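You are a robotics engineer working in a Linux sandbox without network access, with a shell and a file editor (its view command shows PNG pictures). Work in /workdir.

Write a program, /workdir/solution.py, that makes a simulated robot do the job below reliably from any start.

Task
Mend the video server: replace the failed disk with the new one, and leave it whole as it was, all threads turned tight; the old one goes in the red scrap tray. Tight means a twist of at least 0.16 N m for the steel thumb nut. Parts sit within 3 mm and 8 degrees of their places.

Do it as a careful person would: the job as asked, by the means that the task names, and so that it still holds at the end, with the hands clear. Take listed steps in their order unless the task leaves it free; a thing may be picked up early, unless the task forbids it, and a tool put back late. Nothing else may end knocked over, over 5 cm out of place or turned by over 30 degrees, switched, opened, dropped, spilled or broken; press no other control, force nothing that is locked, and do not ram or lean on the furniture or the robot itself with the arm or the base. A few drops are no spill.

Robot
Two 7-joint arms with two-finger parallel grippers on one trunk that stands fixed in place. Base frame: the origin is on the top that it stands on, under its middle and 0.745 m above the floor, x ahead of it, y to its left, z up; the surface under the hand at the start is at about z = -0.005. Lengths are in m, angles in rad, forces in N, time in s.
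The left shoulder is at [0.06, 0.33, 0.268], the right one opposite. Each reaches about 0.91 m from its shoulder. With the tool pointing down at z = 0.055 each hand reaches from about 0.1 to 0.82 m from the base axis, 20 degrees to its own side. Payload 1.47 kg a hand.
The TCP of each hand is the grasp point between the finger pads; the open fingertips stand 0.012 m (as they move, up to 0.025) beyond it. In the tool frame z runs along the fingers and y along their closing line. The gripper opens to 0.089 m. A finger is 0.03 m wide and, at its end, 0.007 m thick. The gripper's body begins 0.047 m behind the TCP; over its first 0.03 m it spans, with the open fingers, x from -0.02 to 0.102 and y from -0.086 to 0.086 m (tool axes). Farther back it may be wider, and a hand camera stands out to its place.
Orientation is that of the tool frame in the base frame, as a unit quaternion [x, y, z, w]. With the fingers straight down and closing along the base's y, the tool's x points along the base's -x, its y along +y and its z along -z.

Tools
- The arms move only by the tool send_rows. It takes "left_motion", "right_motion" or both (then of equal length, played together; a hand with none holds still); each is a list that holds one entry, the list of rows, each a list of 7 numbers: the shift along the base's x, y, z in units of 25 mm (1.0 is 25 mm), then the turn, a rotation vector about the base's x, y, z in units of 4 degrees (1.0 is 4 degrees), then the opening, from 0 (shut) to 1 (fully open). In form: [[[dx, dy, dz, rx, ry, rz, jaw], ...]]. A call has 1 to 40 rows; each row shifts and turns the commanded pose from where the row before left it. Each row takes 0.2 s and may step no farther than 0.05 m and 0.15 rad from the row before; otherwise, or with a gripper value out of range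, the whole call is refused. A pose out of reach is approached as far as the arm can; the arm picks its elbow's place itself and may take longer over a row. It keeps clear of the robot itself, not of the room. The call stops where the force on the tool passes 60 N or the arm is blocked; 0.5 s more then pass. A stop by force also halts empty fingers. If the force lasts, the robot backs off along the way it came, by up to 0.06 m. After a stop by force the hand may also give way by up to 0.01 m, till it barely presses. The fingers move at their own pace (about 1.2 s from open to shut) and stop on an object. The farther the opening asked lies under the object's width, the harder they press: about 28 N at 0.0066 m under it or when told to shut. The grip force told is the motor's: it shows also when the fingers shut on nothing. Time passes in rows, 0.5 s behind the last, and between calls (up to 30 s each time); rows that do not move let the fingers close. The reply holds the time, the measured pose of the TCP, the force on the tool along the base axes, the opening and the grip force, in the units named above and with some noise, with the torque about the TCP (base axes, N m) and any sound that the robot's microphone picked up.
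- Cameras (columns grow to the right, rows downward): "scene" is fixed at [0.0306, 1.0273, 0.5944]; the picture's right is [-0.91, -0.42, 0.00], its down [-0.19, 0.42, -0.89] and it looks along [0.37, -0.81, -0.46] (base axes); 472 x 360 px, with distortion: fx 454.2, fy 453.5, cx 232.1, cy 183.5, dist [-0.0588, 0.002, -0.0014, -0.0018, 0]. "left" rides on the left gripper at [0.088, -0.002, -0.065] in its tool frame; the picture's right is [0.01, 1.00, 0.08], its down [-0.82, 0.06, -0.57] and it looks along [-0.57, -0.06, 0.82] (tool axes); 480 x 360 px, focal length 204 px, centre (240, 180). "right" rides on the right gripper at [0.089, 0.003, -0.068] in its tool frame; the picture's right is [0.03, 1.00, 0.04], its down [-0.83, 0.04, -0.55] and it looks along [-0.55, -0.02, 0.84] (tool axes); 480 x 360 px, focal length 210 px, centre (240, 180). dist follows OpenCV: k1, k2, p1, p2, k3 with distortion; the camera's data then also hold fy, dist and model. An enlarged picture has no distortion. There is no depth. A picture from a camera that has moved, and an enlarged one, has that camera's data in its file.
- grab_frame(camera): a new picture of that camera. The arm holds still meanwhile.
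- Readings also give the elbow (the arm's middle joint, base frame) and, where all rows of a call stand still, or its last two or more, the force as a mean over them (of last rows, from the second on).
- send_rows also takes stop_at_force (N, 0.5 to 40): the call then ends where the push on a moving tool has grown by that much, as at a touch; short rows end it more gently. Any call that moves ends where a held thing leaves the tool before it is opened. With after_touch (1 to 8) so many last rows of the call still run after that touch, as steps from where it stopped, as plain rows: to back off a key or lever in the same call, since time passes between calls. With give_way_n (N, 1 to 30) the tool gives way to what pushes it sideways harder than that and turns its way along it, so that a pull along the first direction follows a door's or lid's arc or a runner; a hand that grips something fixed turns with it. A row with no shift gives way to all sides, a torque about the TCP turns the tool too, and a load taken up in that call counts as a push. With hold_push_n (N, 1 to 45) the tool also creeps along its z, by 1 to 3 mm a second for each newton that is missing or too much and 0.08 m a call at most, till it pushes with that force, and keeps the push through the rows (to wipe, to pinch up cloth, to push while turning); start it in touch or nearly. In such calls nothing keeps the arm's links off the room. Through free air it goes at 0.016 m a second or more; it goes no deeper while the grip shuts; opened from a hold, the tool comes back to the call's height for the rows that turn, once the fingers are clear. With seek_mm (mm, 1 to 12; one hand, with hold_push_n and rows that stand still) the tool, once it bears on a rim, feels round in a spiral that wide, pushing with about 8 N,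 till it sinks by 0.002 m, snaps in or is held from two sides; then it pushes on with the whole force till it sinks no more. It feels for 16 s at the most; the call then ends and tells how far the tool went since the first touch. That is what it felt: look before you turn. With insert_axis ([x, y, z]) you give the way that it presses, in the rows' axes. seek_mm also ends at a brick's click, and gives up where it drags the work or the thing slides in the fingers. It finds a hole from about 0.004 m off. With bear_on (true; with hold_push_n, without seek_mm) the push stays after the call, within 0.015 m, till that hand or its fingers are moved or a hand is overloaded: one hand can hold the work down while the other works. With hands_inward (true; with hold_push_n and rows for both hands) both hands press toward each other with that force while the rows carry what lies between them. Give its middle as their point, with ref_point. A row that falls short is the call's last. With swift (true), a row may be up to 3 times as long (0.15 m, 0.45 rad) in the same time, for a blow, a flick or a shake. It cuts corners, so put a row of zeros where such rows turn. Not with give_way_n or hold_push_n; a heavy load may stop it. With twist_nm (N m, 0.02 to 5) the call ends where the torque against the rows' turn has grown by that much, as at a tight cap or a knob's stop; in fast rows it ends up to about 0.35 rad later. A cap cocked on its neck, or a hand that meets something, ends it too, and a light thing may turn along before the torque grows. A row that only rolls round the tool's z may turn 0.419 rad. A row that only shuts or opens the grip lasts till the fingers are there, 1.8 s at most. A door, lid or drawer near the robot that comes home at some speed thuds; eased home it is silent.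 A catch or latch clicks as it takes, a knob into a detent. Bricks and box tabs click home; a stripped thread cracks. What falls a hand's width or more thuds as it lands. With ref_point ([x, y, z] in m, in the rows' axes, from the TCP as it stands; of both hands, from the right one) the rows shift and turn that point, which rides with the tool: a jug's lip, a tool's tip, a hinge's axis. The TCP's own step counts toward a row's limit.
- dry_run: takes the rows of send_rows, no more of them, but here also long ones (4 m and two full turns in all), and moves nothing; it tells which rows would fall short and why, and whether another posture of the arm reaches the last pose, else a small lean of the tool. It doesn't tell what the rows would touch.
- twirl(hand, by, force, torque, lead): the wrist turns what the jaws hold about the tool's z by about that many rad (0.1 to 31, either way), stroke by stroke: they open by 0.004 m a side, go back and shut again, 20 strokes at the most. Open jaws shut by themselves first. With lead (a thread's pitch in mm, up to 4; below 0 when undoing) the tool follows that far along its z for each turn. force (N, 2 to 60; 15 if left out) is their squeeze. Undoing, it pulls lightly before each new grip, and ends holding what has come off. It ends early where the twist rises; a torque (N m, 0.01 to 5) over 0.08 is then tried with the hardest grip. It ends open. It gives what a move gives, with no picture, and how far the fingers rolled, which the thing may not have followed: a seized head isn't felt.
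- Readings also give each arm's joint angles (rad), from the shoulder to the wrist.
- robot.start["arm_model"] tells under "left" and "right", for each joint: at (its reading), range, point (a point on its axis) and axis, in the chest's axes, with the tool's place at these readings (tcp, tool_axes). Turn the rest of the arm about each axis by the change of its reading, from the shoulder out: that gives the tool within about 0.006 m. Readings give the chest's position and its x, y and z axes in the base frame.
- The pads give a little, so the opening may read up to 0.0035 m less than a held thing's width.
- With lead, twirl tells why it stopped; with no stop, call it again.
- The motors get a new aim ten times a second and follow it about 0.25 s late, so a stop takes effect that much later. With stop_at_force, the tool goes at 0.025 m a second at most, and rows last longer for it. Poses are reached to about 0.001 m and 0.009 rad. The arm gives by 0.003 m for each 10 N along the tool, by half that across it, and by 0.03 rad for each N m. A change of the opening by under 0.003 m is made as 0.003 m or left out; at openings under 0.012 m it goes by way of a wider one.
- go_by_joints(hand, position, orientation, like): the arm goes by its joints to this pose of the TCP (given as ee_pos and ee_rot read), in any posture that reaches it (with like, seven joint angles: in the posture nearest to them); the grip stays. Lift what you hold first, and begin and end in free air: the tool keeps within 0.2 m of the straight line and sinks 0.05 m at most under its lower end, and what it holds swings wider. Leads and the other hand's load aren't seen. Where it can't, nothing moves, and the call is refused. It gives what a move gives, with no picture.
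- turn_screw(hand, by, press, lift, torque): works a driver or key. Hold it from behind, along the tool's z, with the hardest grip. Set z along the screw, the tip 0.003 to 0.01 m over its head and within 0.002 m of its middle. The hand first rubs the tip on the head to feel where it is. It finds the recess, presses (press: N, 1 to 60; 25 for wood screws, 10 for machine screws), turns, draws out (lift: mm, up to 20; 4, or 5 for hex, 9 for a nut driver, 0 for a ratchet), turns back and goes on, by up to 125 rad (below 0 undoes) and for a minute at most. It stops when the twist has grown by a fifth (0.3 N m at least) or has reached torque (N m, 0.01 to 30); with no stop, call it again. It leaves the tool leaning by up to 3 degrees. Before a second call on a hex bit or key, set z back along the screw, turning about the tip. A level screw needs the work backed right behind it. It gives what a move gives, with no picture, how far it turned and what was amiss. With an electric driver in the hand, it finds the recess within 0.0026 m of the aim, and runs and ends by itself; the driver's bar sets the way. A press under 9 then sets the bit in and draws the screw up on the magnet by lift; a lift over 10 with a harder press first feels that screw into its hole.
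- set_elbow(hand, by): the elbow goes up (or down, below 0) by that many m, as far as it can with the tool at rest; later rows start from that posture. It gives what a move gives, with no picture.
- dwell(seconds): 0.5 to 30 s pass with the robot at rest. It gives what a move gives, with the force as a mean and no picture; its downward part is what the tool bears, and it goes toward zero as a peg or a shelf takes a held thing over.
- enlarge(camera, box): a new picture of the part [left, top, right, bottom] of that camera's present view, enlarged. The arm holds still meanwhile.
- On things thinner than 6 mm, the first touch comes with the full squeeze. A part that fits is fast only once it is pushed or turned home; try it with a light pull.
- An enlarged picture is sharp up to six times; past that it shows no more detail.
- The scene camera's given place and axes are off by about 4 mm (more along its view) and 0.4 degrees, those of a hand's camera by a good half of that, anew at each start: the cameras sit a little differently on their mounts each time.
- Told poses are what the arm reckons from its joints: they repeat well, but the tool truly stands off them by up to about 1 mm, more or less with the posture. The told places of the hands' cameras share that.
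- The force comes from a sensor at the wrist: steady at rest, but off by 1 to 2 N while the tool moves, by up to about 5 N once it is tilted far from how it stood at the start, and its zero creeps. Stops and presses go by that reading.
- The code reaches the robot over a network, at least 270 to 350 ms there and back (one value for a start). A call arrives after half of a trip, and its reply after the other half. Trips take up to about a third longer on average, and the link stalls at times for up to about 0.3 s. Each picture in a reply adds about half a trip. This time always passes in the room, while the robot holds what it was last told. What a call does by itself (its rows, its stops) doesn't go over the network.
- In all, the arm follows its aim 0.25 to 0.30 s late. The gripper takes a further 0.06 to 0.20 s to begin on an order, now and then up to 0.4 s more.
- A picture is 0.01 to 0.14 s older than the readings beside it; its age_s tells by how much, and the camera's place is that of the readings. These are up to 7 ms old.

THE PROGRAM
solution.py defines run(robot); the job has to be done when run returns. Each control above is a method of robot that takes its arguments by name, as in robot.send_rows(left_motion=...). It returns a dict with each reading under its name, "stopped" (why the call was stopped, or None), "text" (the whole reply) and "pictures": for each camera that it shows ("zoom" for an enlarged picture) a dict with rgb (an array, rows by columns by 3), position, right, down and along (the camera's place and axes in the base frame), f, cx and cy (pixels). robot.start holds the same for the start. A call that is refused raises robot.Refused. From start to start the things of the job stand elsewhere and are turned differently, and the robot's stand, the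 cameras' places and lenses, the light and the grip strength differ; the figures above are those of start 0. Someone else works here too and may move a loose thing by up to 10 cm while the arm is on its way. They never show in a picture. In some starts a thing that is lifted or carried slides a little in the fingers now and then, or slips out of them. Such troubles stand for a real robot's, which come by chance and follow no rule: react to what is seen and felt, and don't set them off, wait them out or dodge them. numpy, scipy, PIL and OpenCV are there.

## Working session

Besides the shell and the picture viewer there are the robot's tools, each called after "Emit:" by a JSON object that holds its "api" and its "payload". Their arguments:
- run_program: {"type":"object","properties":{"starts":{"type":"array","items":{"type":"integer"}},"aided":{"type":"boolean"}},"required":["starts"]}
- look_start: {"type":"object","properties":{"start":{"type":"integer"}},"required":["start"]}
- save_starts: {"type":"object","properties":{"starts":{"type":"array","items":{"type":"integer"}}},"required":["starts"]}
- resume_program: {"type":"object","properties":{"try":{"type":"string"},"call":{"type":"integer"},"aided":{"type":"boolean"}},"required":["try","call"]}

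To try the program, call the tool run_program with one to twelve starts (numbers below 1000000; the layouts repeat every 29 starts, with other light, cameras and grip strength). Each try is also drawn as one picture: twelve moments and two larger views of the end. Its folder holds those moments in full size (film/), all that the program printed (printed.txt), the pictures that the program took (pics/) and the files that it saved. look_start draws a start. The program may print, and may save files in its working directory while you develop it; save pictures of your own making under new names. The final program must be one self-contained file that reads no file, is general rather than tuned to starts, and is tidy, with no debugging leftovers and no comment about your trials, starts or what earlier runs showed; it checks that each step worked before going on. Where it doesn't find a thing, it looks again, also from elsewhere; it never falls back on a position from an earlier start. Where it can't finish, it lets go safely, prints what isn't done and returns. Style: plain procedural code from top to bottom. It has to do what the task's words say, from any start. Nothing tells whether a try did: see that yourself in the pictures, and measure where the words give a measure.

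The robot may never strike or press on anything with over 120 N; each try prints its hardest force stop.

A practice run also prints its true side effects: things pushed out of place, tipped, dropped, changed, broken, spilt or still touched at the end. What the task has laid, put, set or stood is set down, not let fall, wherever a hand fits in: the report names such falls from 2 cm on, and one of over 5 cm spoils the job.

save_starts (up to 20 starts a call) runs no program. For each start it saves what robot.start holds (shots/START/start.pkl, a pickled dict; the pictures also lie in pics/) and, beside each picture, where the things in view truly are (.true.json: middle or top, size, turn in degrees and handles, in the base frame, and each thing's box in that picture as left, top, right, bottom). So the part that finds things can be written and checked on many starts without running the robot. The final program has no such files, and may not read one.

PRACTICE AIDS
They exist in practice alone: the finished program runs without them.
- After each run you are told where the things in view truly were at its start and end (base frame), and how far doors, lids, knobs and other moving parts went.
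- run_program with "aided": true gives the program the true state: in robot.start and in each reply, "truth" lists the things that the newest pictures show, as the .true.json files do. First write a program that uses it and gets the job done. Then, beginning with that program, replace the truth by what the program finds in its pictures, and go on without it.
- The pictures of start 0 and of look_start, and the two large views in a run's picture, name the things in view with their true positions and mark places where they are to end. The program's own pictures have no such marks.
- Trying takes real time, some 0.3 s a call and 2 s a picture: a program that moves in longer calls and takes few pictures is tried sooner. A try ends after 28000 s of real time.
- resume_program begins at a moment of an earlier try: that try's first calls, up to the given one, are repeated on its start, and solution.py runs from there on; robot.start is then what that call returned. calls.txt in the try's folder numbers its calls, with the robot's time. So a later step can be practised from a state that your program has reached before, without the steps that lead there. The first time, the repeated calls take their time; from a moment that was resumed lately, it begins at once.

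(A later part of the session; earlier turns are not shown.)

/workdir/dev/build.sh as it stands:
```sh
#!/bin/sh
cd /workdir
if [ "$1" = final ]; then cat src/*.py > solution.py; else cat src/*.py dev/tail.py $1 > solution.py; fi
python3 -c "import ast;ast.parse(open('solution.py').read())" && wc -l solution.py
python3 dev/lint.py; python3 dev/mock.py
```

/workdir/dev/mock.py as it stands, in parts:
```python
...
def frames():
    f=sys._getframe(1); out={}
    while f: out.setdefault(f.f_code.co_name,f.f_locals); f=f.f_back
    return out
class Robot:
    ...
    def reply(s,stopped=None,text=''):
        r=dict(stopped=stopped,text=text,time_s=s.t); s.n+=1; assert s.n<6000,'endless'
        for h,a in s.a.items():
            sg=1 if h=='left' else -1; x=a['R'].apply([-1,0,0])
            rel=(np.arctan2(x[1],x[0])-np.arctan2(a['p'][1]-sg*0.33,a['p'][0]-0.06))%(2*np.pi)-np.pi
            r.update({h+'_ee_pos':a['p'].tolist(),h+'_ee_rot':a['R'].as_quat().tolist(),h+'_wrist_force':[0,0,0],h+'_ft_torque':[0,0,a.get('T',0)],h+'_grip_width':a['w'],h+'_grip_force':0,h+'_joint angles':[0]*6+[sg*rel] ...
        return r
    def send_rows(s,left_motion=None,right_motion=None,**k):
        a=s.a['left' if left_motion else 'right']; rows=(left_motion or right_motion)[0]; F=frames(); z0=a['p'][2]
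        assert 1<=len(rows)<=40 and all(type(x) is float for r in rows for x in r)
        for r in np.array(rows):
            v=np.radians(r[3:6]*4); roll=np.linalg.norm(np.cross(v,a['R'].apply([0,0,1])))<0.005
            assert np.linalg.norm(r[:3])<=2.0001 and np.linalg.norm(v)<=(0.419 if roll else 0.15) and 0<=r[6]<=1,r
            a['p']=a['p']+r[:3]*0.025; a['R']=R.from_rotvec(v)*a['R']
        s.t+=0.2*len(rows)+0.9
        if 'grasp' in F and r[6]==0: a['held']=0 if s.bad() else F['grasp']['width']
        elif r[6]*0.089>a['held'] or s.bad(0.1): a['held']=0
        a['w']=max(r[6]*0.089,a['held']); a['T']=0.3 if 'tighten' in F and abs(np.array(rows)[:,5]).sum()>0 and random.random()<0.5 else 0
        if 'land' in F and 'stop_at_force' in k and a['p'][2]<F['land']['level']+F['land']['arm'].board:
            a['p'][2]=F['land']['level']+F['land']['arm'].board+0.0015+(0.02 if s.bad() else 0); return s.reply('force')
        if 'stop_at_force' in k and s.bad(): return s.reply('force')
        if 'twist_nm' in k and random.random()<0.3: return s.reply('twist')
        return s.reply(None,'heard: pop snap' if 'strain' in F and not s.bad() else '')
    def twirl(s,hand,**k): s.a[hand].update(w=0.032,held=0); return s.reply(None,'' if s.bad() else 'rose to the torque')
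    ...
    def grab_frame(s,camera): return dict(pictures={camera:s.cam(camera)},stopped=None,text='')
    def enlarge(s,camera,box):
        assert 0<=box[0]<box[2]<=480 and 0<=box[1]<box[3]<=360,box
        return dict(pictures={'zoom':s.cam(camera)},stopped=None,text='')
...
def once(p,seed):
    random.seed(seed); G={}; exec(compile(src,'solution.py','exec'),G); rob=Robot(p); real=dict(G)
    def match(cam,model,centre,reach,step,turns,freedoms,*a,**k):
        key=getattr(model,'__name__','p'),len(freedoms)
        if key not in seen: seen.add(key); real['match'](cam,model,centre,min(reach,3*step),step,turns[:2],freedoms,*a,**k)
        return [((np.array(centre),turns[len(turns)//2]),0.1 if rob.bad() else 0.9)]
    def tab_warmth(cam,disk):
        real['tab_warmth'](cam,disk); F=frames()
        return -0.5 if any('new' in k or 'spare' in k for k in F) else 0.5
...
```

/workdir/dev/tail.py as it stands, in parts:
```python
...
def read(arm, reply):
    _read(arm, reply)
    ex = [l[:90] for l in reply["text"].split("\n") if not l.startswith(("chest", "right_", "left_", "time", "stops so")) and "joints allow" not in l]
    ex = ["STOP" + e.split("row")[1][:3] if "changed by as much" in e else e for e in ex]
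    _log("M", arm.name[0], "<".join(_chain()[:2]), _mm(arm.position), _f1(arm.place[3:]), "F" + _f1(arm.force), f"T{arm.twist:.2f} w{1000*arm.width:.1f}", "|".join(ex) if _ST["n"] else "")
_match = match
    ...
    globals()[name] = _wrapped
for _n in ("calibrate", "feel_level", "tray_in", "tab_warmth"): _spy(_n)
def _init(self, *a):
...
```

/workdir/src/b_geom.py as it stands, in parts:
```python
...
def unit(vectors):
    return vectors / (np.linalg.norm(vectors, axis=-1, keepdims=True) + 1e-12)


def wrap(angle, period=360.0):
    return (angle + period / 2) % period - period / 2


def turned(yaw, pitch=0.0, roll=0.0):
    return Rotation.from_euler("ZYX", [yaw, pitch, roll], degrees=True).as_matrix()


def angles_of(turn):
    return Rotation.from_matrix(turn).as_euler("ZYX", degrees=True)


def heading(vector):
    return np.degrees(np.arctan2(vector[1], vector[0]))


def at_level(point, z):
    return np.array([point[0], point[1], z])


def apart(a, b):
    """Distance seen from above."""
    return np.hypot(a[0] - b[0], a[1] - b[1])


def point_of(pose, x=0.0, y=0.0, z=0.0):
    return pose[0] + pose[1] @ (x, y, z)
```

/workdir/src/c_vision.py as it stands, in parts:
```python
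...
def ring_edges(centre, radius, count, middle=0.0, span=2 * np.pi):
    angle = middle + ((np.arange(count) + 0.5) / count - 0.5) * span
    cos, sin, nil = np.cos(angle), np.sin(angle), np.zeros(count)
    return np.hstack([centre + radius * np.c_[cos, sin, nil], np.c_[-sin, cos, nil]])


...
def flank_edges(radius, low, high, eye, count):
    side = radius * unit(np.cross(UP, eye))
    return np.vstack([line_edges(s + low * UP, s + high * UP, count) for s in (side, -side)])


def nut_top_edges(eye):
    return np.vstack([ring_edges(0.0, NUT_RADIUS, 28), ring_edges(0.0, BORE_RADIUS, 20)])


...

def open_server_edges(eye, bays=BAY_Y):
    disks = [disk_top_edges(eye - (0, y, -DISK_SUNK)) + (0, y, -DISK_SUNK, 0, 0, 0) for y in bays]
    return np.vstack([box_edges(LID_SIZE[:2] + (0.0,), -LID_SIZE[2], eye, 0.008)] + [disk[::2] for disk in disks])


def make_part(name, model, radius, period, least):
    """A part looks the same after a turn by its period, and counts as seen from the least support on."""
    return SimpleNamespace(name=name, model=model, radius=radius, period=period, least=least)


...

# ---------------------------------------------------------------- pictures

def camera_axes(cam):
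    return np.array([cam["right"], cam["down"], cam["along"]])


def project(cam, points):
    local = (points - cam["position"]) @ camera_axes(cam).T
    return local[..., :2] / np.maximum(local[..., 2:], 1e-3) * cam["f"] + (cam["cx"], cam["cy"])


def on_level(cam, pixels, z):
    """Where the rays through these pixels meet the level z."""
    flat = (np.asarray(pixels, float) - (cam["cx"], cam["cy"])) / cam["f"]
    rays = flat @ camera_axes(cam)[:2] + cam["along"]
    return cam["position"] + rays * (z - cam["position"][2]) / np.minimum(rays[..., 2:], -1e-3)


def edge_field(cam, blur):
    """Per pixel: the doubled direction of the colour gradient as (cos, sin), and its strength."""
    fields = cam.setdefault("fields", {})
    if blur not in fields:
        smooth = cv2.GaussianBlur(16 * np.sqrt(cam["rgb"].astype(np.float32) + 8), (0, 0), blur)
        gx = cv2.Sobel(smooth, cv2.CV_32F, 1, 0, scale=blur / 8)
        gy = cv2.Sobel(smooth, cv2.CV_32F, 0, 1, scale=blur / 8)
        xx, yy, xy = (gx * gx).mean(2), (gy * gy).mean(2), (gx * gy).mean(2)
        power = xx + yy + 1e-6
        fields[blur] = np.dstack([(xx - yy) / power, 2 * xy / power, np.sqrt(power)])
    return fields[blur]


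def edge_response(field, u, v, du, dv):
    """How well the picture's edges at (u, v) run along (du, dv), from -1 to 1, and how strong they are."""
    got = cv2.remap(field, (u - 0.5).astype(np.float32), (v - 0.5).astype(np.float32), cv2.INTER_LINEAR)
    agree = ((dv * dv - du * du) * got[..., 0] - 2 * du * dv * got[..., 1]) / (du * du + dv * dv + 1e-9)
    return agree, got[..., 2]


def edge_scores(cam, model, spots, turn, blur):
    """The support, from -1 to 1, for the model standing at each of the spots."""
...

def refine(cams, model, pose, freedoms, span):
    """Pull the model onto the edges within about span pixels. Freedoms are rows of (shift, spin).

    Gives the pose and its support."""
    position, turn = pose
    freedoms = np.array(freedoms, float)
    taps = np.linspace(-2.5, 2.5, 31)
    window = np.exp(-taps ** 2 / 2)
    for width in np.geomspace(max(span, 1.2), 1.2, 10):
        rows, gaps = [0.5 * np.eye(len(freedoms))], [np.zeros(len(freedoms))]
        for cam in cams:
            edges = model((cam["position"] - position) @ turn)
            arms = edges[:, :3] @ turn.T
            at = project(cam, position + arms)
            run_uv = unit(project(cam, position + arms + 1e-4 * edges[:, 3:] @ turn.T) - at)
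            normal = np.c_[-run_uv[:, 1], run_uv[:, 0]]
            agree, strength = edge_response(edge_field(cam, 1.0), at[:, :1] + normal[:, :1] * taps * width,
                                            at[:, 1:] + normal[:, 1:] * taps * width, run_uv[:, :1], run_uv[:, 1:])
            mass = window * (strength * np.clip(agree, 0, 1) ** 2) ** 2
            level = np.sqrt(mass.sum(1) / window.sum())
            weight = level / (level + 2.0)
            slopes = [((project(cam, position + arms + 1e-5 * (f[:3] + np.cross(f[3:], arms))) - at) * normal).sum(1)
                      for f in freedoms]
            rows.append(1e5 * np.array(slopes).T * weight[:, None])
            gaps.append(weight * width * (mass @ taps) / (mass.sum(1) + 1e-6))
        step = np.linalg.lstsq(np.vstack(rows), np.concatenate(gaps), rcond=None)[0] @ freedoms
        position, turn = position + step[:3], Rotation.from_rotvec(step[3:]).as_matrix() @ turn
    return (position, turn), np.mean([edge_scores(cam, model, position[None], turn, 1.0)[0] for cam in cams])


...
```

View /workdir/dev/s.png

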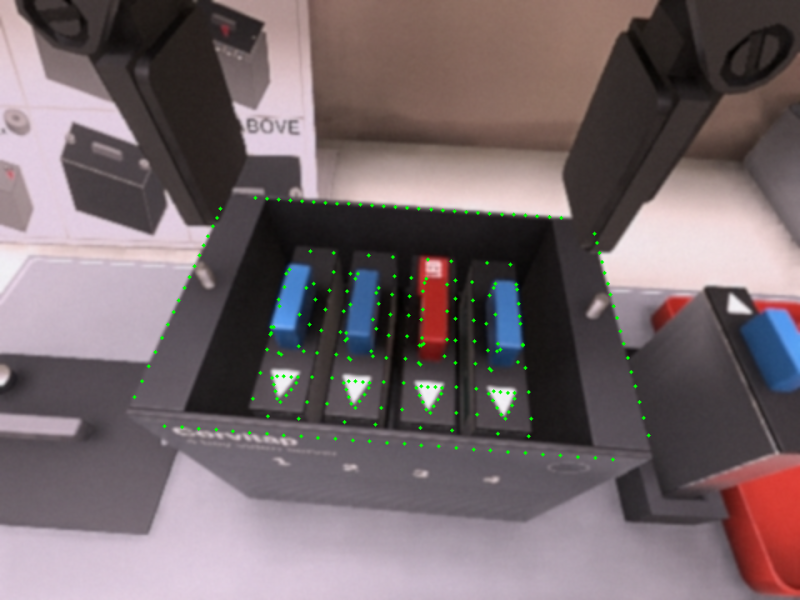

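```bash
cd /workdir && mkdir -p old && cp -r src old/src_v1 && cat > src/a_head.py <<'E'
"""Replace the failed disk of the video server.

The left hand works the two thumb nuts and the lid, the right hand swaps the disks.
Parts are found by fitting their edges to the hand cameras' pictures, levels by touch.
Every step begins by looking at how things are, so one that went wrong can be done again.
Lengths are in m, angles in degrees, forces in N. A pose is (position, rotation matrix).
"""
from functools import partial
from types import SimpleNamespace

import cv2
import numpy as np
from scipy.spatial.transform import Rotation

LEFT, RIGHT = "left", "right"
UP, UPRIGHT = np.array([0.0, 0.0, 1.0]), np.eye(3)
TRIES = 5

# Robot
SHOULDER = {LEFT: np.array([0.06, 0.33, 0.268]), RIGHT: np.array([0.06, -0.33, 0.268])}
TOOL_DOWN = np.diag([-1.0, 1.0, -1.0])
JAW_OPEN = 0.089
TIP = 0.0245            # fingertips beyond the TCP, jaws less than half open
SWING = 125.0           # of the wrist, either way from the middle of its range
SWING_LIMIT = 155.0
TABLE = -0.005          # in the base frame, until the true level is felt
NEAREST = 0.335         # x from which a hand works freely in front of its shoulder
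HAND_OUTLINE = [(x, y, 0.0) for x in (-0.11, -0.04, 0.035) for y in (-0.07, 0.0, 0.07)]
FINGER_OUTLINE = [(x, y, 0.0) for x in (-0.015, 0.0, 0.015) for y in (-0.03, -0.018, 0.018, 0.03)]

# Server: x runs from its front to its back, y along its studs
LID_SIZE = (0.135, 0.212, 0.003)
HANDLE_SIZE = (0.014, 0.069, 0.021)
LID_LEVEL = 0.188       # top of the closed lid over the board
BOARD_THICK = 0.010
STUD_Y = 0.094
STUD_HIGH = 0.011       # over the closed lid
BAY_Y = (0.054, 0.018, -0.018, -0.054)
DISK_SUNK = 0.0285      # top face of a seated disk under the top of the closed lid
TRAY_FLOOR, TRAY_RIM = 0.004, 0.034

# Disk: its arrow points along -x
DISK_SIZE = (0.104, 0.026, 0.147)
TAB_SIZE = (0.039, 0.012, 0.022)
ARROW = [(-0.0458, 0.0, 0.0), (-0.0312, -0.0073, 0.0), (-0.0312, 0.0073, 0.0)]
RED, BLUE = 1, -1       # the tabs of a failed and of a sound disk

# Thumb nut: a knurled wheel on a narrower collar
NUT_RADIUS, NUT_HIGH, WHEEL_HIGH = 0.0118, 0.016, 0.011
BORE_RADIUS, COLLAR_RADIUS = 0.0033, 0.007
PITCH = 0.001
THREAD = 0.006          # travel from the start of the thread to the seat
TIGHT = 0.16            # N m
NUT_LIES = {0: 0.0055, 45: 0.0124, 90: 0.012, 180: 0.0105}  # tilt at rest: highest point over the wheel's middle

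# Heights of the TCP; levels count from the top of the board under the server
NUT_GRIP = 0.013        # over a nut's top
LID_GRIP = 0.029        # over the lid's top
DISK_GRIP = 0.028       # over a disk's top face
CLEAR = 0.255           # passes over the closed server
OVERLOOK = 0.365        # gives the hand's camera a wide view
HIGH = 0.39             # passes over the open server with a disk

# Freedoms of a fit, as rows of (shift, spin)
SLIDE, SHIFT, FREE = np.eye(6)[:2], np.eye(6)[:3], np.eye(6)
SLIDE_SPIN, SHIFT_SPIN = np.eye(6)[[0, 1, 5]], np.eye(6)[[0, 1, 2, 5]]
E
python3 - <<'E'
import re
p='/workdir/src/b_geom.py'; s=open(p).read()
s=s.replace('''def heading(vector):''','''def tilt_of(turn):
    return np.degrees(np.arccos(np.clip(turn[2, 2], -1, 1)))


def heading(vector):''')
s+='''

def unless_moved(known, seen):
    """Keep a pose that was measured from close by, unless a rougher look clearly differs."""
    angle = np.degrees(Rotation.from_matrix(seen[1] @ known[1].T).magnitude())
    return seen if np.linalg.norm(seen[0] - known[0]) > 0.003 or angle > 1.5 else known
'''
open(p,'w').write(s)

p='/workdir/src/c_vision.py'; s=open(p).read()
s=s.replace('''def nut_top_edges(eye):
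    return np.vstack([ring_edges(0.0, NUT_RADIUS, 28), ring_edges(0.0, BORE_RADIUS, 20)])
''','''def bore_edges(eye):
    return ring_edges(0.0, BORE_RADIUS, 20)


def nut_top_edges(eye):
    return np.vstack([ring_edges(0.0, NUT_RADIUS, 28), bore_edges(eye)])


def whole_nut_edges(eye):
    """About the middle of the wheel, without the edges that the nut itself hides."""
    top, foot = WHEEL_HIGH / 2, WHEEL_HIGH / 2 - NUT_HIGH
    rings = ((top, NUT_RADIUS, 24), (-top, NUT_RADIUS, 24), (foot, COLLAR_RADIUS, 16),
             (top, BORE_RADIUS, 16), (foot, BORE_RADIUS, 16))
    edges = np.vstack([ring_edges(z * UP, radius, count) for z, radius, count in rings]
                      + [flank_edges(NUT_RADIUS, -top, top, eye, 3), flank_edges(COLLAR_RADIUS, foot, -top, eye, 2)])
    x, y, z = (edges[:, None, :3] + np.arange(0.001, 0.025, 0.001)[:, None] * unit(eye)).transpose(2, 0, 1)
    inside = (np.hypot(x, y) < 0.98 * np.where(z > -top, NUT_RADIUS, COLLAR_RADIUS)) & (foot < z) & (z < top)
    return edges[~inside.any(axis=1)]


def far_nut_edges(eye):
    """From afar a nut is a round spot, however it lies."""
    facing = turned(heading(eye), np.degrees(np.arccos(unit(eye)[2])))
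    return (ring_edges(0.0, NUT_RADIUS, 20).reshape(-1, 3) @ facing.T).reshape(-1, 6)
''')
a=s.index('def make_part'); b=s.index('# ---------------------------------------------------------------- pictures')
s=s[:a]+'''def make_part(name, model, radius, period, least, freedoms):
    """A part is sought at all turns within its period, and counts as seen from the least support on."""
    return SimpleNamespace(name=name, model=model, radius=radius, period=period, least=least, freedoms=freedoms)


def open_server_part(bays):
    return make_part("server", partial(open_server_edges, bays=bays), 0.125, 180, 0.53, SLIDE_SPIN)


CLOSED_SERVER = make_part("server", closed_server_edges, 0.125, 180, 0.48, SLIDE_SPIN)
OPEN_SERVER = open_server_part(BAY_Y)
SEATED_LID = make_part("server", lid_edges, 0.125, 180, 0.5, SLIDE_SPIN)
LOOSE_LID = make_part("lid", lid_edges, 0.125, 180, 0.5, FREE)
DISK = make_part("disk", disk_top_edges, 0.055, 360, 0.5, SLIDE_SPIN)
HELD_DISK = make_part("disk", held_disk_edges, 0.09, 180, 0.55, FREE)
NUT = make_part("nut", nut_top_edges, NUT_RADIUS, 0, 0.5, SHIFT)
HELD_NUT = make_part("nut", bore_edges, 0.006, 0, 0.6, SLIDE)
STUD = make_part("stud", stud_edges, 0.008, 0, 0.5, SLIDE)


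'''+s[b:]
s=s.replace('def open_server_edges(eye, bays=BAY_Y):','def open_server_edges(eye, bays):')
a=s.index('def on_level'); b=s.index('def edge_field')
s=s[:a]+s[b:]
open(p,'w').write(s)
E
cat > src/d_arm.py <<'E'


# ---------------------------------------------------------------- arms
# An arm's turn is that of its hand: x away from the camera, y the closing line, z toward the wrist.
# Its aim (commanded) and its place (measured) are (x, y, z, yaw, pitch, roll).
# A thing that it holds keeps, as its spot, where the TCP had it last.

class Trouble(Exception):
    """A step did not work."""


def make_arm(robot, name):
    arm = SimpleNamespace(robot=robot, name=name, side=1 if name == LEFT else -1, jaw=JAW_OPEN, holds=None,
                          board=TABLE + BOARD_THICK, camera_fix=np.zeros(3))
    read(arm, robot.start)
    arm.aim = arm.place.copy()
    cam = robot.start["pictures"][name]
    arm.mount = dict(cam, position=(cam["position"] - arm.board * UP - arm.position) @ arm.turn,
                     **{axis: cam[axis] @ arm.turn for axis in ("right", "down", "along")})
    return arm


def read(arm, reply):
    arm.position = reply[arm.name + "_ee_pos"] - arm.board * UP
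    arm.turn = Rotation.from_quat(reply[arm.name + "_ee_rot"]).as_matrix() @ TOOL_DOWN
    arm.place = np.r_[arm.position, angles_of(arm.turn)]
    yaw = yaw_for(arm, arm.position, arm.side * np.degrees(reply[arm.name + "_joint angles"][6]))
    arm.place[3] = yaw + wrap(arm.place[3] - yaw)
    arm.force = np.array(reply[arm.name + "_wrist_force"])
    arm.width = reply[arm.name + "_grip_width"]
    arm.stopped, arm.text = reply["stopped"], reply["text"]


def yaw_for(arm, spot, wrist):
    """The hand's yaw at a spot with the wrist so far from the middle of its range."""
    return heading(spot - SHOULDER[arm.name]) + 180 + wrist


def wrist_angle(arm, spot, yaw):
    return wrap(yaw - yaw_for(arm, spot, 0))


def easy_yaw(arm, spot, yaw):
    return yaw_for(arm, spot, np.clip(wrist_angle(arm, spot, yaw), -SWING, SWING))


def step(jaw, shift=(0, 0, 0), yaw=0):
    return [*shift, yaw, 0, 0, jaw]


def play(arm, steps, **options):
    """Run steps of 0.2 s, each a change of the aim and an opening of the jaws."""
    steps = np.array(steps, float)
    aims = np.cumsum(np.vstack([arm.aim, steps[:, :6]]), axis=0)
    turns = Rotation.from_euler("ZYX", aims[:, 3:], degrees=True)
    spins = (turns[1:] * turns[:-1].inv()).as_rotvec(degrees=True)
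    rows = np.c_[np.diff(aims[:, :3].round(4), axis=0) / 0.025, spins / 4, steps[:, 6] / JAW_OPEN]
    for part in np.array_split(rows, np.ceil(len(rows) / 40)):
        read(arm, arm.robot.send_rows(**{arm.name + "_motion": [part.tolist()]}, **options))
        if arm.stopped:
            break
    cut_short = steps[:, :6].any(axis=0) & bool(arm.stopped)
    arm.aim, arm.jaw = np.where(cut_short, arm.place, aims[-1]), steps[-1, 6]
    if arm.holds:
        arm.holds.spot = arm.position
        if arm.width < 0.005 or "left the tool" in arm.text:
            lost, arm.holds = arm.holds, None
            raise Trouble(f"the {lost.name} slipped out of the fingers")


def move(arm, position, angles=None, jaw=None, speed=0.2):
    """Go straight to a pose through free air, turning the way that the wrist's range allows."""
    goal = np.r_[position, arm.aim[3:] if angles is None else angles]
    if angles is not None:
        goal[3] = yaw_for(arm, position, wrist_angle(arm, position, goal[3]))
    stride = 0.2 * (min(speed, 0.12) if arm.holds else speed)
    for _ in range(3):
        change = goal - arm.aim
        count = int(max(np.linalg.norm(change[:3]) / stride, np.abs(change[3:]).sum() / 8)) + 1
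        play(arm, [[*change / count, arm.jaw if jaw is None else jaw]] * count)
        error = arm.place - arm.aim
        astray = np.abs(error) > (0.0015, 0.0015, 0.0015, 1.5, 1.5, 1.5)
        arm.aim += np.where(astray, error, 0.2 * error * (1, 1, 1, 1, 0, 0))
        if arm.stopped:
            break
        if not astray.any():
            return
    raise Trouble(f"the {arm.name} hand did not get where it was sent")


def set_jaw(arm, jaw):
    play(arm, [step(jaw)])


def rise(arm, level):
    if level > arm.aim[2] + 0.002:
        move(arm, at_level(arm.aim, level), speed=0.15)


def lower(arm, level, beyond=0.0, force=5.0):
    """Go down to a level, and slowly at most so far beyond it. Tells whether the hand met something."""
    way = max(arm.aim[2] - level + beyond, 0.001)
    slow = min(way, beyond + 0.004)
    steps = []
    for length, most in ((way - slow, 0.02), (slow, 0.0015)):
        count = int(np.ceil(length / most))
        steps += [step(arm.jaw, -length / count * UP) for _ in range(count)]
    play(arm, steps, stop_at_force=force)
    return bool(arm.stopped)


def travel(arm, position, yaw, jaw=None, lean=(0, 0)):
    """Go to a spot, over the top of the server if it is not close by, and feel the way down to it."""
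    if apart(position, arm.position) > 0.03 or abs(wrap(yaw - arm.aim[3])) > 20:
        rise(arm, CLEAR)
    level = min(arm.aim[2], CLEAR)
    sinks = position[2] < level - 0.003
    move(arm, at_level(position, level) if sinks else position, (yaw, *lean), jaw)
    if jaw is not None and abs(arm.width - jaw) > 0.002:
        set_jaw(arm, jaw)
    if sinks and lower(arm, position[2]):
        raise Trouble(f"the {arm.name} hand met something on its way down")


def land(arm, level, doubt, force=4.0):
    """Go down until the hand or its load bears lightly. Tells whether the TCP is then within doubt of the level."""
    if not lower(arm, level + doubt, 2 * doubt + 0.0005 * force + 0.003, force):
        return False
    play(arm, [step(arm.jaw, -0.0015 * UP)])
    return abs(arm.position[2] - level) < doubt


def feel_level(arm, spot, yaw, doubt):
    """Touch a surface with the shut fingers. Gives its true level."""
    above = spot + (TIP + doubt + 0.008) * UP
    travel(arm, above, yaw, 0)
    if not land(arm, spot[2] + TIP, doubt, force=3.0):
        raise Trouble("the fingers did not feel a surface where it should be")
    felt = arm.position[2] - TIP
    rise(arm, felt + 0.045)
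    return felt


def grasp(arm, thing, spot, yaw, lean=(0, 0)):
    travel(arm, spot, yaw, thing.opening, lean)
    arm.tare, arm.taken_at = arm.force, arm.aim.copy()
    set_jaw(arm, 0)
    if abs(arm.width - thing.width) > 0.002:
        set_jaw(arm, thing.opening)
        raise Trouble(f"the fingers did not close on the {thing.name}")
    arm.holds = thing


def let_go(arm):
    thing, arm.holds = arm.holds, None
    set_jaw(arm, thing.opening)


def set_down(arm, spot, yaw, lean=(0, 0)):
    travel(arm, at_level(spot, max(arm.aim[2], CLEAR)), yaw, lean=lean)
    if not land(arm, spot[2], 0.013):
        raise Trouble(f"the {arm.holds.name} did not come to stand where it should")
    let_go(arm)


def lifts_free(arm, height, force):
    count = round(height / 0.0015)
    play(arm, [step(0, height / count * UP)] * count, stop_at_force=force)
    return not arm.stopped


def sideways_ease(arm):
    """The shift that takes most of the sideways push off the hand."""
    return 0.0002 * at_level(arm.force - arm.tare, 0)


def load_on(arm):
    return abs(arm.force[2] - arm.tare[2])


def strain(arm, way, limit, sound):
    """Pull (way 1) or push (way -1) straight, harder and harder. Tells whether the thing gave before the limit."""
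    start = arm.position[2]
    for _ in range(16):
        play(arm, [step(0, sideways_ease(arm) + way * 0.003 * UP)])
        moved = abs(arm.position[2] - start) > 0.008
        gave = sound in arm.text or (moved and load_on(arm) < 17)
        if gave or moved or load_on(arm) > limit:
            break
    if way < 0 or not gave:
        play(arm, [step(0, (arm.position - arm.aim[:3]) / 3)] * 3)
    return gave


def bring(arm, held, goal):
    """Move the hand so that the thing now at the pose held comes to the pose goal."""
    swing = goal[1] @ held[1].T
    move(arm, goal[0] + swing @ (arm.position - held[0]), angles_of(swing @ arm.turn), speed=0.05)


def back_off(arm):
    """Put what the hand holds back where it was taken, and lift the hand clear."""
    if arm.holds and apart(arm.position, arm.taken_at) > 0.01:
        rise(arm, arm.holds.carried_at)
        move(arm, at_level(arm.taken_at, arm.aim[2]), arm.taken_at[3:])
    if arm.holds:
        lower(arm, arm.taken_at[2], force=8.0)
        let_go(arm)
    rise(arm, CLEAR)


def picture(arm, centre=None, radius=np.inf):
    """A picture from the hand's camera, enlarged to the ball about centre if that is given."""
    size = np.array(arm.mount["rgb"].shape[1::-1])
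    local = np.zeros(3) if centre is None else (centre - arm.position) @ arm.turn - arm.camera_fix
    depth = max((local - arm.mount["position"]) @ arm.mount["along"], 1e-3)
    share = max(2 * arm.mount["f"] * radius / depth / size[1], 1 / 6)
    if share < 0.9:
        half = share * size / 2
        middle = np.clip(project(arm.mount, local), half, size - half)
        box = [int(round(value)) for value in (*(middle - half), *(middle + half))]
        cam = arm.robot.enlarge(camera=arm.name, box=box)["pictures"]["zoom"]
    else:
        cam = arm.robot.grab_frame(camera=arm.name)["pictures"][arm.name]
    # The hand settles a little after a move; the camera's place tells where it is now.
    arm.turn = camera_axes(cam).T @ camera_axes(arm.mount)
    arm.position = cam["position"] - arm.board * UP - arm.turn @ arm.mount["position"]
    return dict(cam, position=cam["position"] + arm.turn @ arm.camera_fix - arm.board * UP)
E
cat > src/e_find.py <<'E'


# ---------------------------------------------------------------- finding things

def candidates(cam, part, guess, reach, swing, freedoms):
    """Where a picture shows the part within reach and swing of the guess, as (pose, support), best first."""
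    spacing = min(3.5 * np.linalg.norm(guess[0] - cam["position"]) / cam["f"], part.radius / 7)
    turn_step = 1.3 * np.degrees(spacing / part.radius)
    count = round(min(swing, part.period / 2) / turn_step)
    turns = [turned(turn_step * i) @ guess[1] for i in range(-count, count + 1)]
    return [(pose, support) for pose, support in match(cam, part.model, guess[0], reach, spacing, turns, freedoms)
            if support > part.least and abs(pose[0][2] - guess[0][2]) < 0.03 and tilt_of(pose[1]) < 25]


def sight(arm, part, guess, reach=0.012, swing=6):
    """The part's pose near the guess as seen from where the hand is, or None."""
    found = candidates(picture(arm, guess[0], part.radius + reach), part, guess, reach, swing, part.freedoms)
    return found[0][0] if found else None


def must_sight(arm, part, guess, **options):
    pose = sight(arm, part, guess, **options)
    if pose is None:
        raise Trouble(f"the {part.name} is not to be seen where it should be")
    return pose


def views(arm, around):
    """Pictures of the place about a spot, from one vantage after another, each with the spot it is aimed at."""
    for shift, yaw in (((0, 0, 0), 0), ((0, 0, 0), 180), ((0, 0.12, 0), 0), ((0, -0.12, 0), 0), ((0.1, 0, 0), 180)):
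        spot = np.array([np.clip(around[0], NEAREST, NEAREST + 0.1), around[1], OVERLOOK]) + shift
        travel(arm, spot, easy_yaw(arm, spot, yaw), JAW_OPEN)
        yield picture(arm), spot


def survey(arm, part, around, levels, reach=0.18, suits=lambda cam, pose: True):
    """Look round a spot for a part that rests at one of the levels. Gives its rough pose."""
    freedoms = FREE if part.freedoms is FREE else SHIFT_SPIN
    for cam, centre in views(arm, around):
        found = [(support, level, pose) for level in levels
                 for pose, support in candidates(cam, part, (at_level(centre, level), UPRIGHT), reach, 180, freedoms)
                 if suits(cam, pose)]
        if found:
            _, level, pose = max(found, key=lambda item: item[0])
            return pose if freedoms is FREE else (at_level(pose[0], level), pose[1])
    raise Trouble(f"the {part.name} was not found")


def find(arm, part, guess, view, around=None, levels=(LID_LEVEL,)):
    """Measure a large part from close above, the hand turned by view against it. Look round if it has gone."""
    for _ in range(3):
        yaw = easy_yaw(arm, guess[0], angles_of(guess[1])[0] + view)
        spot = at_level(point_of((guess[0], turned(yaw)), -0.03), max(guess[0][2] + 0.1, CLEAR))
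        travel(arm, spot, yaw, JAW_OPEN)
        pose = sight(arm, part, guess, reach=0.02)
        if pose is not None:
            return pose
        guess = survey(arm, part, guess[0] if around is None else around, levels)
    raise Trouble(f"the {part.name} was not found")


def colour_at(cam, points):
    pixels = (project(cam, points) - 0.5).astype(np.float32)
    return cv2.remap(cam["rgb"], pixels[..., 0], pixels[..., 1], cv2.INTER_LINEAR).astype(float)


def tab_colour(cam, disk):
    """Between BLUE and RED."""
    points = [[point_of(disk, x, y, TAB_SIZE[2]) for x in np.linspace(-0.014, 0.014, 9)] for y in (-0.002, 0, 0.002)]
    red, _, blue = np.median(colour_at(cam, np.array(points)), axis=(0, 1))
    return (red - blue) / (max(red, blue) + 10)


def tray_in(cam, centre, reach):
    """The pose of the red tray within reach of centre, its x along the long side, or None."""
    spacing = 0.003
    grid = np.arange(-reach, reach, spacing)
    offsets = np.dstack([*np.meshgrid(grid, grid), np.zeros((len(grid), len(grid)))])
    red, green, blue = colour_at(cam, at_level(centre, TRAY_RIM) + offsets).transpose(2, 0, 1)
    mask = (red > 1.6 * np.maximum(green, blue) + 10) & (np.linalg.norm(offsets, axis=2) < reach)
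    mask = cv2.morphologyEx(mask.astype(np.uint8), cv2.MORPH_OPEN, np.ones((3, 3)))
    _, labels = cv2.connectedComponents(cv2.dilate(mask, np.ones((9, 9))))
    sizes = np.bincount(labels[mask > 0], minlength=1)
    if sizes.max() * spacing ** 2 < 0.008:
        return None
    corners = cv2.boxPoints(cv2.minAreaRect(offsets[(labels == sizes.argmax()) & (mask > 0)][:, :2].astype(np.float32)))
    short, long = sorted((corners[1] - corners[0], corners[2] - corners[1]), key=np.linalg.norm)
    if not (0.09 < np.linalg.norm(short) < 0.21 and 0.15 < np.linalg.norm(long) < 0.31):
        return None
    return at_level(centre[:2] + corners.mean(0), TRAY_FLOOR), turned(wrap(heading(long), 180))


def find_tray(arm, around):
    for _ in range(3):
        tray = next(filter(None, (tray_in(cam, centre, 0.32) for cam, centre in views(arm, around))), None)
        if tray is None:
            break
        if apart(tray[0], around) < 0.04:
            return tray
        around = tray[0]
    raise Trouble("the red tray was not found")


def find_standing_disk(arm, scene, disk):
    """The rough pose of a disk that stands outside the server."""
    def suits(cam, pose):
        return apart(pose[0], scene.server[0]) > 0.09 and disk.colour * tab_colour(cam, pose) > 0.15

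    return survey(arm, DISK, disk.spot, [DISK_SIZE[2]], 0.11, suits)


def sight_loose_nut(arm, top):
    """The pose of the wheel of a nut, however it lies, whose highest point is near top; or None."""
    cam = picture(arm, top, 0.035)
    found = []
    for tilt, height in NUT_LIES.items():
        turns = [turned(yaw, tilt) for yaw in range(0, 360, 15 if tilt % 180 else 360)]
        found += match(cam, whole_nut_edges, top - height * UP, 0.015, 0.0012, turns, SLIDE_SPIN, keep=2)
    pose, support = max(found, key=lambda item: item[1])
    return pose if support > 0.5 else None


def find_loose_nut(arm, scene, nut):
    """Look closer at each round spot on the bench and on the lid, the likeliest first."""
    others = [other.spot for other in scene.nuts if other is not nut]
    others += [point_of(scene.server, y=y) for y in (STUD_Y, -STUD_Y)]
    for cam, _ in views(arm, nut.spot):
        found = (match(cam, far_nut_edges, at_level(nut.spot, 0.008), 0.35, 0.005, [UPRIGHT], SLIDE, keep=12)
                 + match(cam, far_nut_edges, scene.server[0] + 0.01 * UP, 0.11, 0.003, [UPRIGHT], SLIDE))
        for (spot, _), support in sorted(found, key=lambda item: 3 * apart(item[0][0], nut.spot) - item[1]):
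            if support > 0.3 and all(apart(spot, other) > 0.012 for other in others):
                pose = sight_loose_nut(arm, spot + 0.008 * UP)
                if pose is not None and all(apart(pose[0], other) > 0.012 for other in others):
                    return pose
    raise Trouble(f"the {nut.name} was not found")


def line_of_sight(arm, top, yaw, ahead, reach):
    """Look at a nut on its stud. Gives (across, value) such that across @ top = value on the line of sight."""
    travel(arm, at_level(point_of((top, turned(yaw)), ahead), CLEAR), yaw, 0.05)
    seen = must_sight(arm, NUT, (top, UPRIGHT), reach=reach)[0]
    ray = unit(seen - arm.position - arm.turn @ (arm.mount["position"] + arm.camera_fix))
    across = np.eye(3) - np.outer(ray, ray)
    return across, across @ seen


def solve(equations, tolerance):
    rows, values = np.vstack([row for row, _ in equations]), np.hstack([value for _, value in equations])
    solved = np.linalg.lstsq(rows, values, rcond=None)[0]
    if np.abs(rows @ solved - values).max() > tolerance:
        raise Trouble("the views of the nut do not agree")
    return solved


def calibrate(arm, scene):
    """Learn how the hand's camera truly sits from several views of one nut, and the true levels by touch."""
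    scene.server = survey(arm, CLOSED_SERVER, scene.server[0], [LID_LEVEL])
    top = point_of(scene.server, 0, arm.side * STUD_Y, NUT_HIGH)
    lines, equations = [], []
    for wrist, ahead in ((SWING, 0), (0, 0), (-SWING, 0.06), (-SWING, 0)):
        across, value = line_of_sight(arm, top, yaw_for(arm, top, -arm.side * wrist), ahead, 0.024)
        lines.append((across, value))
        equations.append((np.hstack([across, -across @ arm.turn]), value))
    felt = feel_level(arm, solve(lines, 0.012), arm.aim[3], 0.012)
    top, camera_fix = np.split(solve(equations + [(np.eye(6)[2], felt)], 0.001), 2)
    beside = point_of((top, scene.server[1]), 0.03, -arm.side * 0.035, -NUT_HIGH)
    error = feel_level(arm, beside, arm.aim[3], THREAD) - LID_LEVEL
    arm.camera_fix += camera_fix
    arm.board += error
    for levels in (arm.position, arm.place, arm.aim):
        levels[2] -= error
E
cat > src/f_task.py <<'E'


# ---------------------------------------------------------------- nuts

def beside_server(scene, x, y, z):
    """A spot on the free part of the board, to the left of the server."""
    return np.array([max(scene.server[0][0], NEAREST) + x, scene.server[0][1] + y, z])


def over_stud(scene, nut, height):
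    return point_of(scene.server, 0, nut.side * STUD_Y, height)


def is_on_stud(arm, scene, nut, view):
    scene.server = find(arm, SEATED_LID, scene.server, view)
    top = over_stud(scene, nut, NUT_HIGH + THREAD / 2)
    seen = sight(arm, NUT, (top, UPRIGHT), reach=0.008)
    return seen is not None and apart(seen[0], top) < 0.01


def grasp_nut_on_stud(arm, scene, nut, wrist):
    """Gives the height of the nut's foot over the lid."""
    top = over_stud(scene, nut, NUT_HIGH + THREAD / 2)
    yaw = yaw_for(arm, top, wrist)
    top = solve([line_of_sight(arm, top, yaw, ahead, 0.012) for ahead in (0.06, 0)], 0.001)
    grasp(arm, nut, top + NUT_GRIP * UP, yaw)
    return top[2] - NUT_HIGH - LID_LEVEL


def stroke(arm, way, **options):
    """Take a new grip on the nut and turn it through the wrist's range: way 1 undoes it, -1 does it up."""
    back = yaw_for(arm, arm.position, -way * SWING) - arm.aim[3]
    steps = []
    if abs(back) > 10:
        count = int(abs(back) / 23) + 1
        steps = [step(0.034), step(0.034, sideways_ease(arm))] + [step(0.034, yaw=back / count)] * count + [step(0)]
    part = way * 2 * SWING / 11
    play(arm, steps + [step(0, part * PITCH / 360 * UP, part)] * 11, **options)


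def strokes_for(travel_along_stud):
    return travel_along_stud / PITCH * 360 / (2 * SWING)


def unscrew_nut(arm, scene, nut):
    needed = int(strokes_for(THREAD - grasp_nut_on_stud(arm, scene, nut, -SWING)))
    for count in range(1, needed + 6):
        stroke(arm, 1)
        level = arm.aim[2]
        if count >= needed:
            if lifts_free(arm, 0.012, 4.0):
                return
            play(arm, [step(0, (level - arm.aim[2]) * UP)])
    raise Trouble(f"the {nut.name} does not come off")


def yaw_at_loose_nut(arm, scene, pose):
    """A yaw with room to grip the wheel across; by choice with the top of a lying nut toward the camera."""
    spot, turn = pose
    outline, obstacle = (FINGER_OUTLINE, HANDLE_SIZE) if spot[2] > LID_LEVEL / 2 else (HAND_OUTLINE, LID_SIZE)

    def room(yaw):
        points = (spot + outline @ turned(yaw).T - scene.server[0]) @ scene.server[1]
        return min((np.abs(points) - np.array(obstacle) / 2)[:, :2].max(axis=1).min(), 0.015)

    if 20 < tilt_of(turn) < 160:
        yaws = heading(turn[:, 2]) + np.array([180, 0])
    else:
        yaws = angles_of(scene.server[1])[0] + 270 - np.arange(0, 360, 15)
    return max((yaw for yaw in yaws if abs(wrist_angle(arm, spot, yaw)) < SWING_LIMIT), key=room)


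def pick_up_nut(arm, scene, nut):
    """Grip a loose nut upright. One that has fallen over is first tipped back up, in stages, on the free board."""
    for _ in range(5):
        pose = find_loose_nut(arm, scene, nut)
        level = feel_level(arm, pose[0] + 0.005 * UP, yaw_at_loose_nut(arm, scene, pose), 0.018)
        set_jaw(arm, 0.05)
        pose = sight_loose_nut(arm, at_level(pose[0], level))
        if pose is None:
            continue
        tilt, yaw = tilt_of(pose[1]), yaw_at_loose_nut(arm, scene, pose)
        if tilt < 20:
            grasp(arm, nut, at_level(pose[0], level + NUT_GRIP), yaw)
            return
        grasp(arm, nut, point_of((pose[0], turned(yaw)), -0.006, 0, TIP - (0.0035 if tilt > 160 else 0.008)), yaw)
        if tilt > 160 or abs(wrap(heading(pose[1][:, 2]) - yaw)) > 90:
            set_down(arm, beside_server(scene, 0, 0.3, TIP), 90, lean=(min(tilt, 70), 0))
        else:
            set_down(arm, beside_server(scene, 0, 0.3, TIP), 270)
        rise(arm, CLEAR)
        move(arm, arm.aim[:3], (arm.aim[3], 0, 0))
    raise Trouble(f"the {nut.name} could not be stood upright")


def take_nut_off(arm, scene, nut):
    if is_on_stud(arm, scene, nut, 90):
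        unscrew_nut(arm, scene, nut)
    else:
        pick_up_nut(arm, scene, nut)
    rest = beside_server(scene, 0.03 * nut.side, 0.195, NUT_HIGH + NUT_GRIP)
    set_down(arm, rest, yaw_at_loose_nut(arm, scene, (rest, UPRIGHT)))


def set_nut_on_stud(arm, scene, nut):
    pick_up_nut(arm, scene, nut)
    held = must_sight(arm, HELD_NUT, (arm.position - NUT_GRIP * UP, UPRIGHT), reach=0.005)
    in_hand = (held[0] - arm.position) @ arm.turn
    stud = over_stud(scene, nut, STUD_HIGH)
    travel(arm, at_level(stud, CLEAR), yaw_for(arm, stud, SWING))
    stud = must_sight(arm, STUD, (stud, UPRIGHT), reach=0.006)[0]
    held = sight(arm, HELD_NUT, (arm.position + arm.turn @ in_hand, UPRIGHT), reach=0.005)
    if held is None or apart(held[0], arm.position + arm.turn @ in_hand) > 0.001:
        set_down(arm, point_of(scene.server, 0.035, 0.06 * nut.side, NUT_HIGH + NUT_GRIP), arm.aim[3])
        raise Trouble(f"the {nut.name} slid in the fingers")
    bring(arm, held, (stud + (NUT_HIGH + 0.004) * UP, UPRIGHT))
    if not any(land(arm, LID_LEVEL + THREAD + NUT_HIGH + NUT_GRIP, 0.002, force) for force in (3.0, 5.0)):
        raise Trouble(f"the {nut.name} did not go onto its stud")
    let_go(arm)


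def screw_nut_tight(arm, scene, nut):
    """Tells whether the nut took well over the twist asked for. A grip that slips on it is asked for less."""
    gap = grasp_nut_on_stud(arm, scene, nut, SWING)
    for _ in range(int(strokes_for(min(gap, THREAD)) - 0.5)):
        stroke(arm, -1, twist_nm=1.5 * TIGHT)
        if arm.stopped:
            break
    arm.holds = None
    for margin in (1.9, 1.6, 1.4, 1.2):
        read(arm, arm.robot.twirl(hand=arm.name, by=15.0, force=25.0, torque=margin * TIGHT, lead=1000 * PITCH))
        arm.aim[:4] = arm.place[:4]
        tight = "rose to the torque" in arm.text
        if tight:
            break
    set_jaw(arm, 0.04)
    rise(arm, CLEAR)
    return tight


def put_nut_on(arm, scene, nut):
    if not is_on_stud(arm, scene, nut, 90):
        set_nut_on_stud(arm, scene, nut)
    tight = screw_nut_tight(arm, scene, nut)
    top = at_level(arm.aim, LID_LEVEL + NUT_HIGH)
    if feel_level(arm, top, arm.aim[3], 0.012) > top[2] + 0.0015:
        take_nut_off(arm, scene, nut)
        raise Trouble(f"the {nut.name} did not run down to the lid")
    if not tight:
        raise Trouble(f"the {nut.name} did not get tight")


# ---------------------------------------------------------------- lid

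def pick_up_lid(arm, scene, guess):
    pose = find(arm, LOOSE_LID, guess, 90, scene.lid.spot, (LID_SIZE[2], LID_LEVEL + STUD_HIGH / 2))
    yaw, *lean = angles_of(pose[1] @ turned(90))
    grasp(arm, scene.lid, point_of(pose, 0, -0.01, LID_GRIP), yaw, lean if tilt_of(pose[1]) > 2.5 else (0, 0))
    if not lifts_free(arm, 0.015, 10.0):
        raise Trouble("the lid is stuck")


def take_lid_off(arm, scene):
    pick_up_lid(arm, scene, scene.server)
    leftmost = max(nut.spot[1] for nut in scene.nuts) - scene.server[0][1]
    set_down(arm, beside_server(scene, 0, max(leftmost + 0.13, 0.28), LID_SIZE[2] + LID_GRIP), 90)


def put_lid_on(arm, scene):
    if apart(scene.lid.spot, scene.server[0]) < LID_SIZE[1]:
        take_lid_off(arm, scene)
    scene.server = find(arm, OPEN_SERVER, scene.server, 90)
    yaw = angles_of(scene.server[1])[0] + 90
    studs = []
    for nut in scene.nuts:
        stud = over_stud(scene, nut, STUD_HIGH)
        travel(arm, at_level(stud, CLEAR), yaw, 0.06)
        studs.append(must_sight(arm, STUD, (stud, UPRIGHT), reach=0.008)[0])
    scene.server = at_level(np.mean(studs, axis=0), LID_LEVEL), turned(heading(studs[0] - studs[1]) - 90)
    pick_up_lid(arm, scene, (at_level(scene.lid.spot + (0, 0.01, 0), LID_SIZE[2]), UPRIGHT))
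    travel(arm, at_level(point_of(scene.server, 0, -0.01), CLEAR), yaw)
    held = must_sight(arm, LOOSE_LID, (at_level(scene.server[0], CLEAR - LID_GRIP), scene.server[1]))
    bring(arm, held, (scene.server[0] + 0.02 * UP, scene.server[1]))
    if not land(arm, arm.aim[2] - 0.02, 0.004, force=7.0):
        raise Trouble("the lid did not go over the studs")
    let_go(arm)


# ---------------------------------------------------------------- disks

def bay_pose(server, y, way=0):
    return point_of(server, 0, y, -DISK_SUNK), server[1] @ turned(way)


def feel_tab(arm, pose, yaw):
    """The level of a disk's top face."""
    return feel_level(arm, point_of(pose, z=TAB_SIZE[2]), yaw, 0.012) - TAB_SIZE[2]


def grip_way(arm, *poses):
    """Which of the two ways round, 0 or 180, leaves the wrist most room at all of these poses."""
    return min((0, 180), key=lambda way: max(abs(wrist_angle(arm, spot, angles_of(turn)[0] + way))
                                             for spot, turn in poses))


def grasp_standing_disk(arm, scene, disk, goal):
    """Gives the way round in which the hand holds it."""
    spot, turn = find_standing_disk(arm, scene, disk)
    yaw = easy_yaw(arm, spot, 270 + wrap(angles_of(turn)[0], 180))
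    level = feel_tab(arm, (spot, turn), yaw)
    travel(arm, at_level(spot, CLEAR), yaw, JAW_OPEN)
    pose = must_sight(arm, DISK, (at_level(spot, level), turn), swing=180)
    way = grip_way(arm, pose, goal)
    grasp(arm, disk, pose[0] + DISK_GRIP * UP, angles_of(pose[1])[0] + way)
    return way


def grasp_disk_in_bay(arm, scene, disk, way):
    pose = bay_pose(scene.server, *scene.bay)
    yaw = angles_of(pose[1])[0] + way
    level = feel_tab(arm, pose, yaw)
    scene.seat_level = min(scene.seat_level, level)
    grasp(arm, disk, at_level(pose[0], level + DISK_GRIP), yaw)


def look_into_server(arm, scene):
    """Measure the open server, leaving out the bay that is worked on. Gives a picture of the bays."""
    bays = [y for y in BAY_Y if scene.bay is None or y != scene.bay[0]]
    scene.server = find(arm, open_server_part(bays), scene.server, 270)
    return picture(arm, bay_pose(scene.server, 0)[0], 0.08)


def find_failed_disk(arm, scene):
    cam = look_into_server(arm, scene)
    colour, y = max((RED * tab_colour(cam, bay_pose(scene.server, y)), y) for y in BAY_Y)
    if colour < 0.15:
        raise Trouble("no disk is marked as failed")
    scene.bay = y, max((0, 180), key=lambda way: refine(cam, arrow_edges, bay_pose(scene.server, y, way), SLIDE, 4)[1])
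    scene.new.spot = point_of(scene.server, y=-0.2)


def scrap_failed_disk(arm, scene):
    tray = find_tray(arm, point_of(scene.server, y=-0.32))
    cam = look_into_server(arm, scene)
    bay = bay_pose(scene.server, *scene.bay)
    if RED * tab_colour(cam, bay) > 0.15:
        way = grip_way(arm, bay, tray)
        grasp_disk_in_bay(arm, scene, scene.failed, way)
        if not strain(arm, 1, 52.0, "pop"):
            raise Trouble("the failed disk is stuck")
    else:
        way = grasp_standing_disk(arm, scene, scene.failed, tray)
    rise(arm, HIGH)
    set_down(arm, point_of(tray, z=DISK_SIZE[2] + DISK_GRIP), angles_of(tray[1])[0] + way)
    rise(arm, CLEAR)
    if apart(find_tray(arm, tray[0])[0], scene.failed.spot) > 0.05:
        raise Trouble("the failed disk is not in the tray")


def insert_new_disk(arm, scene):
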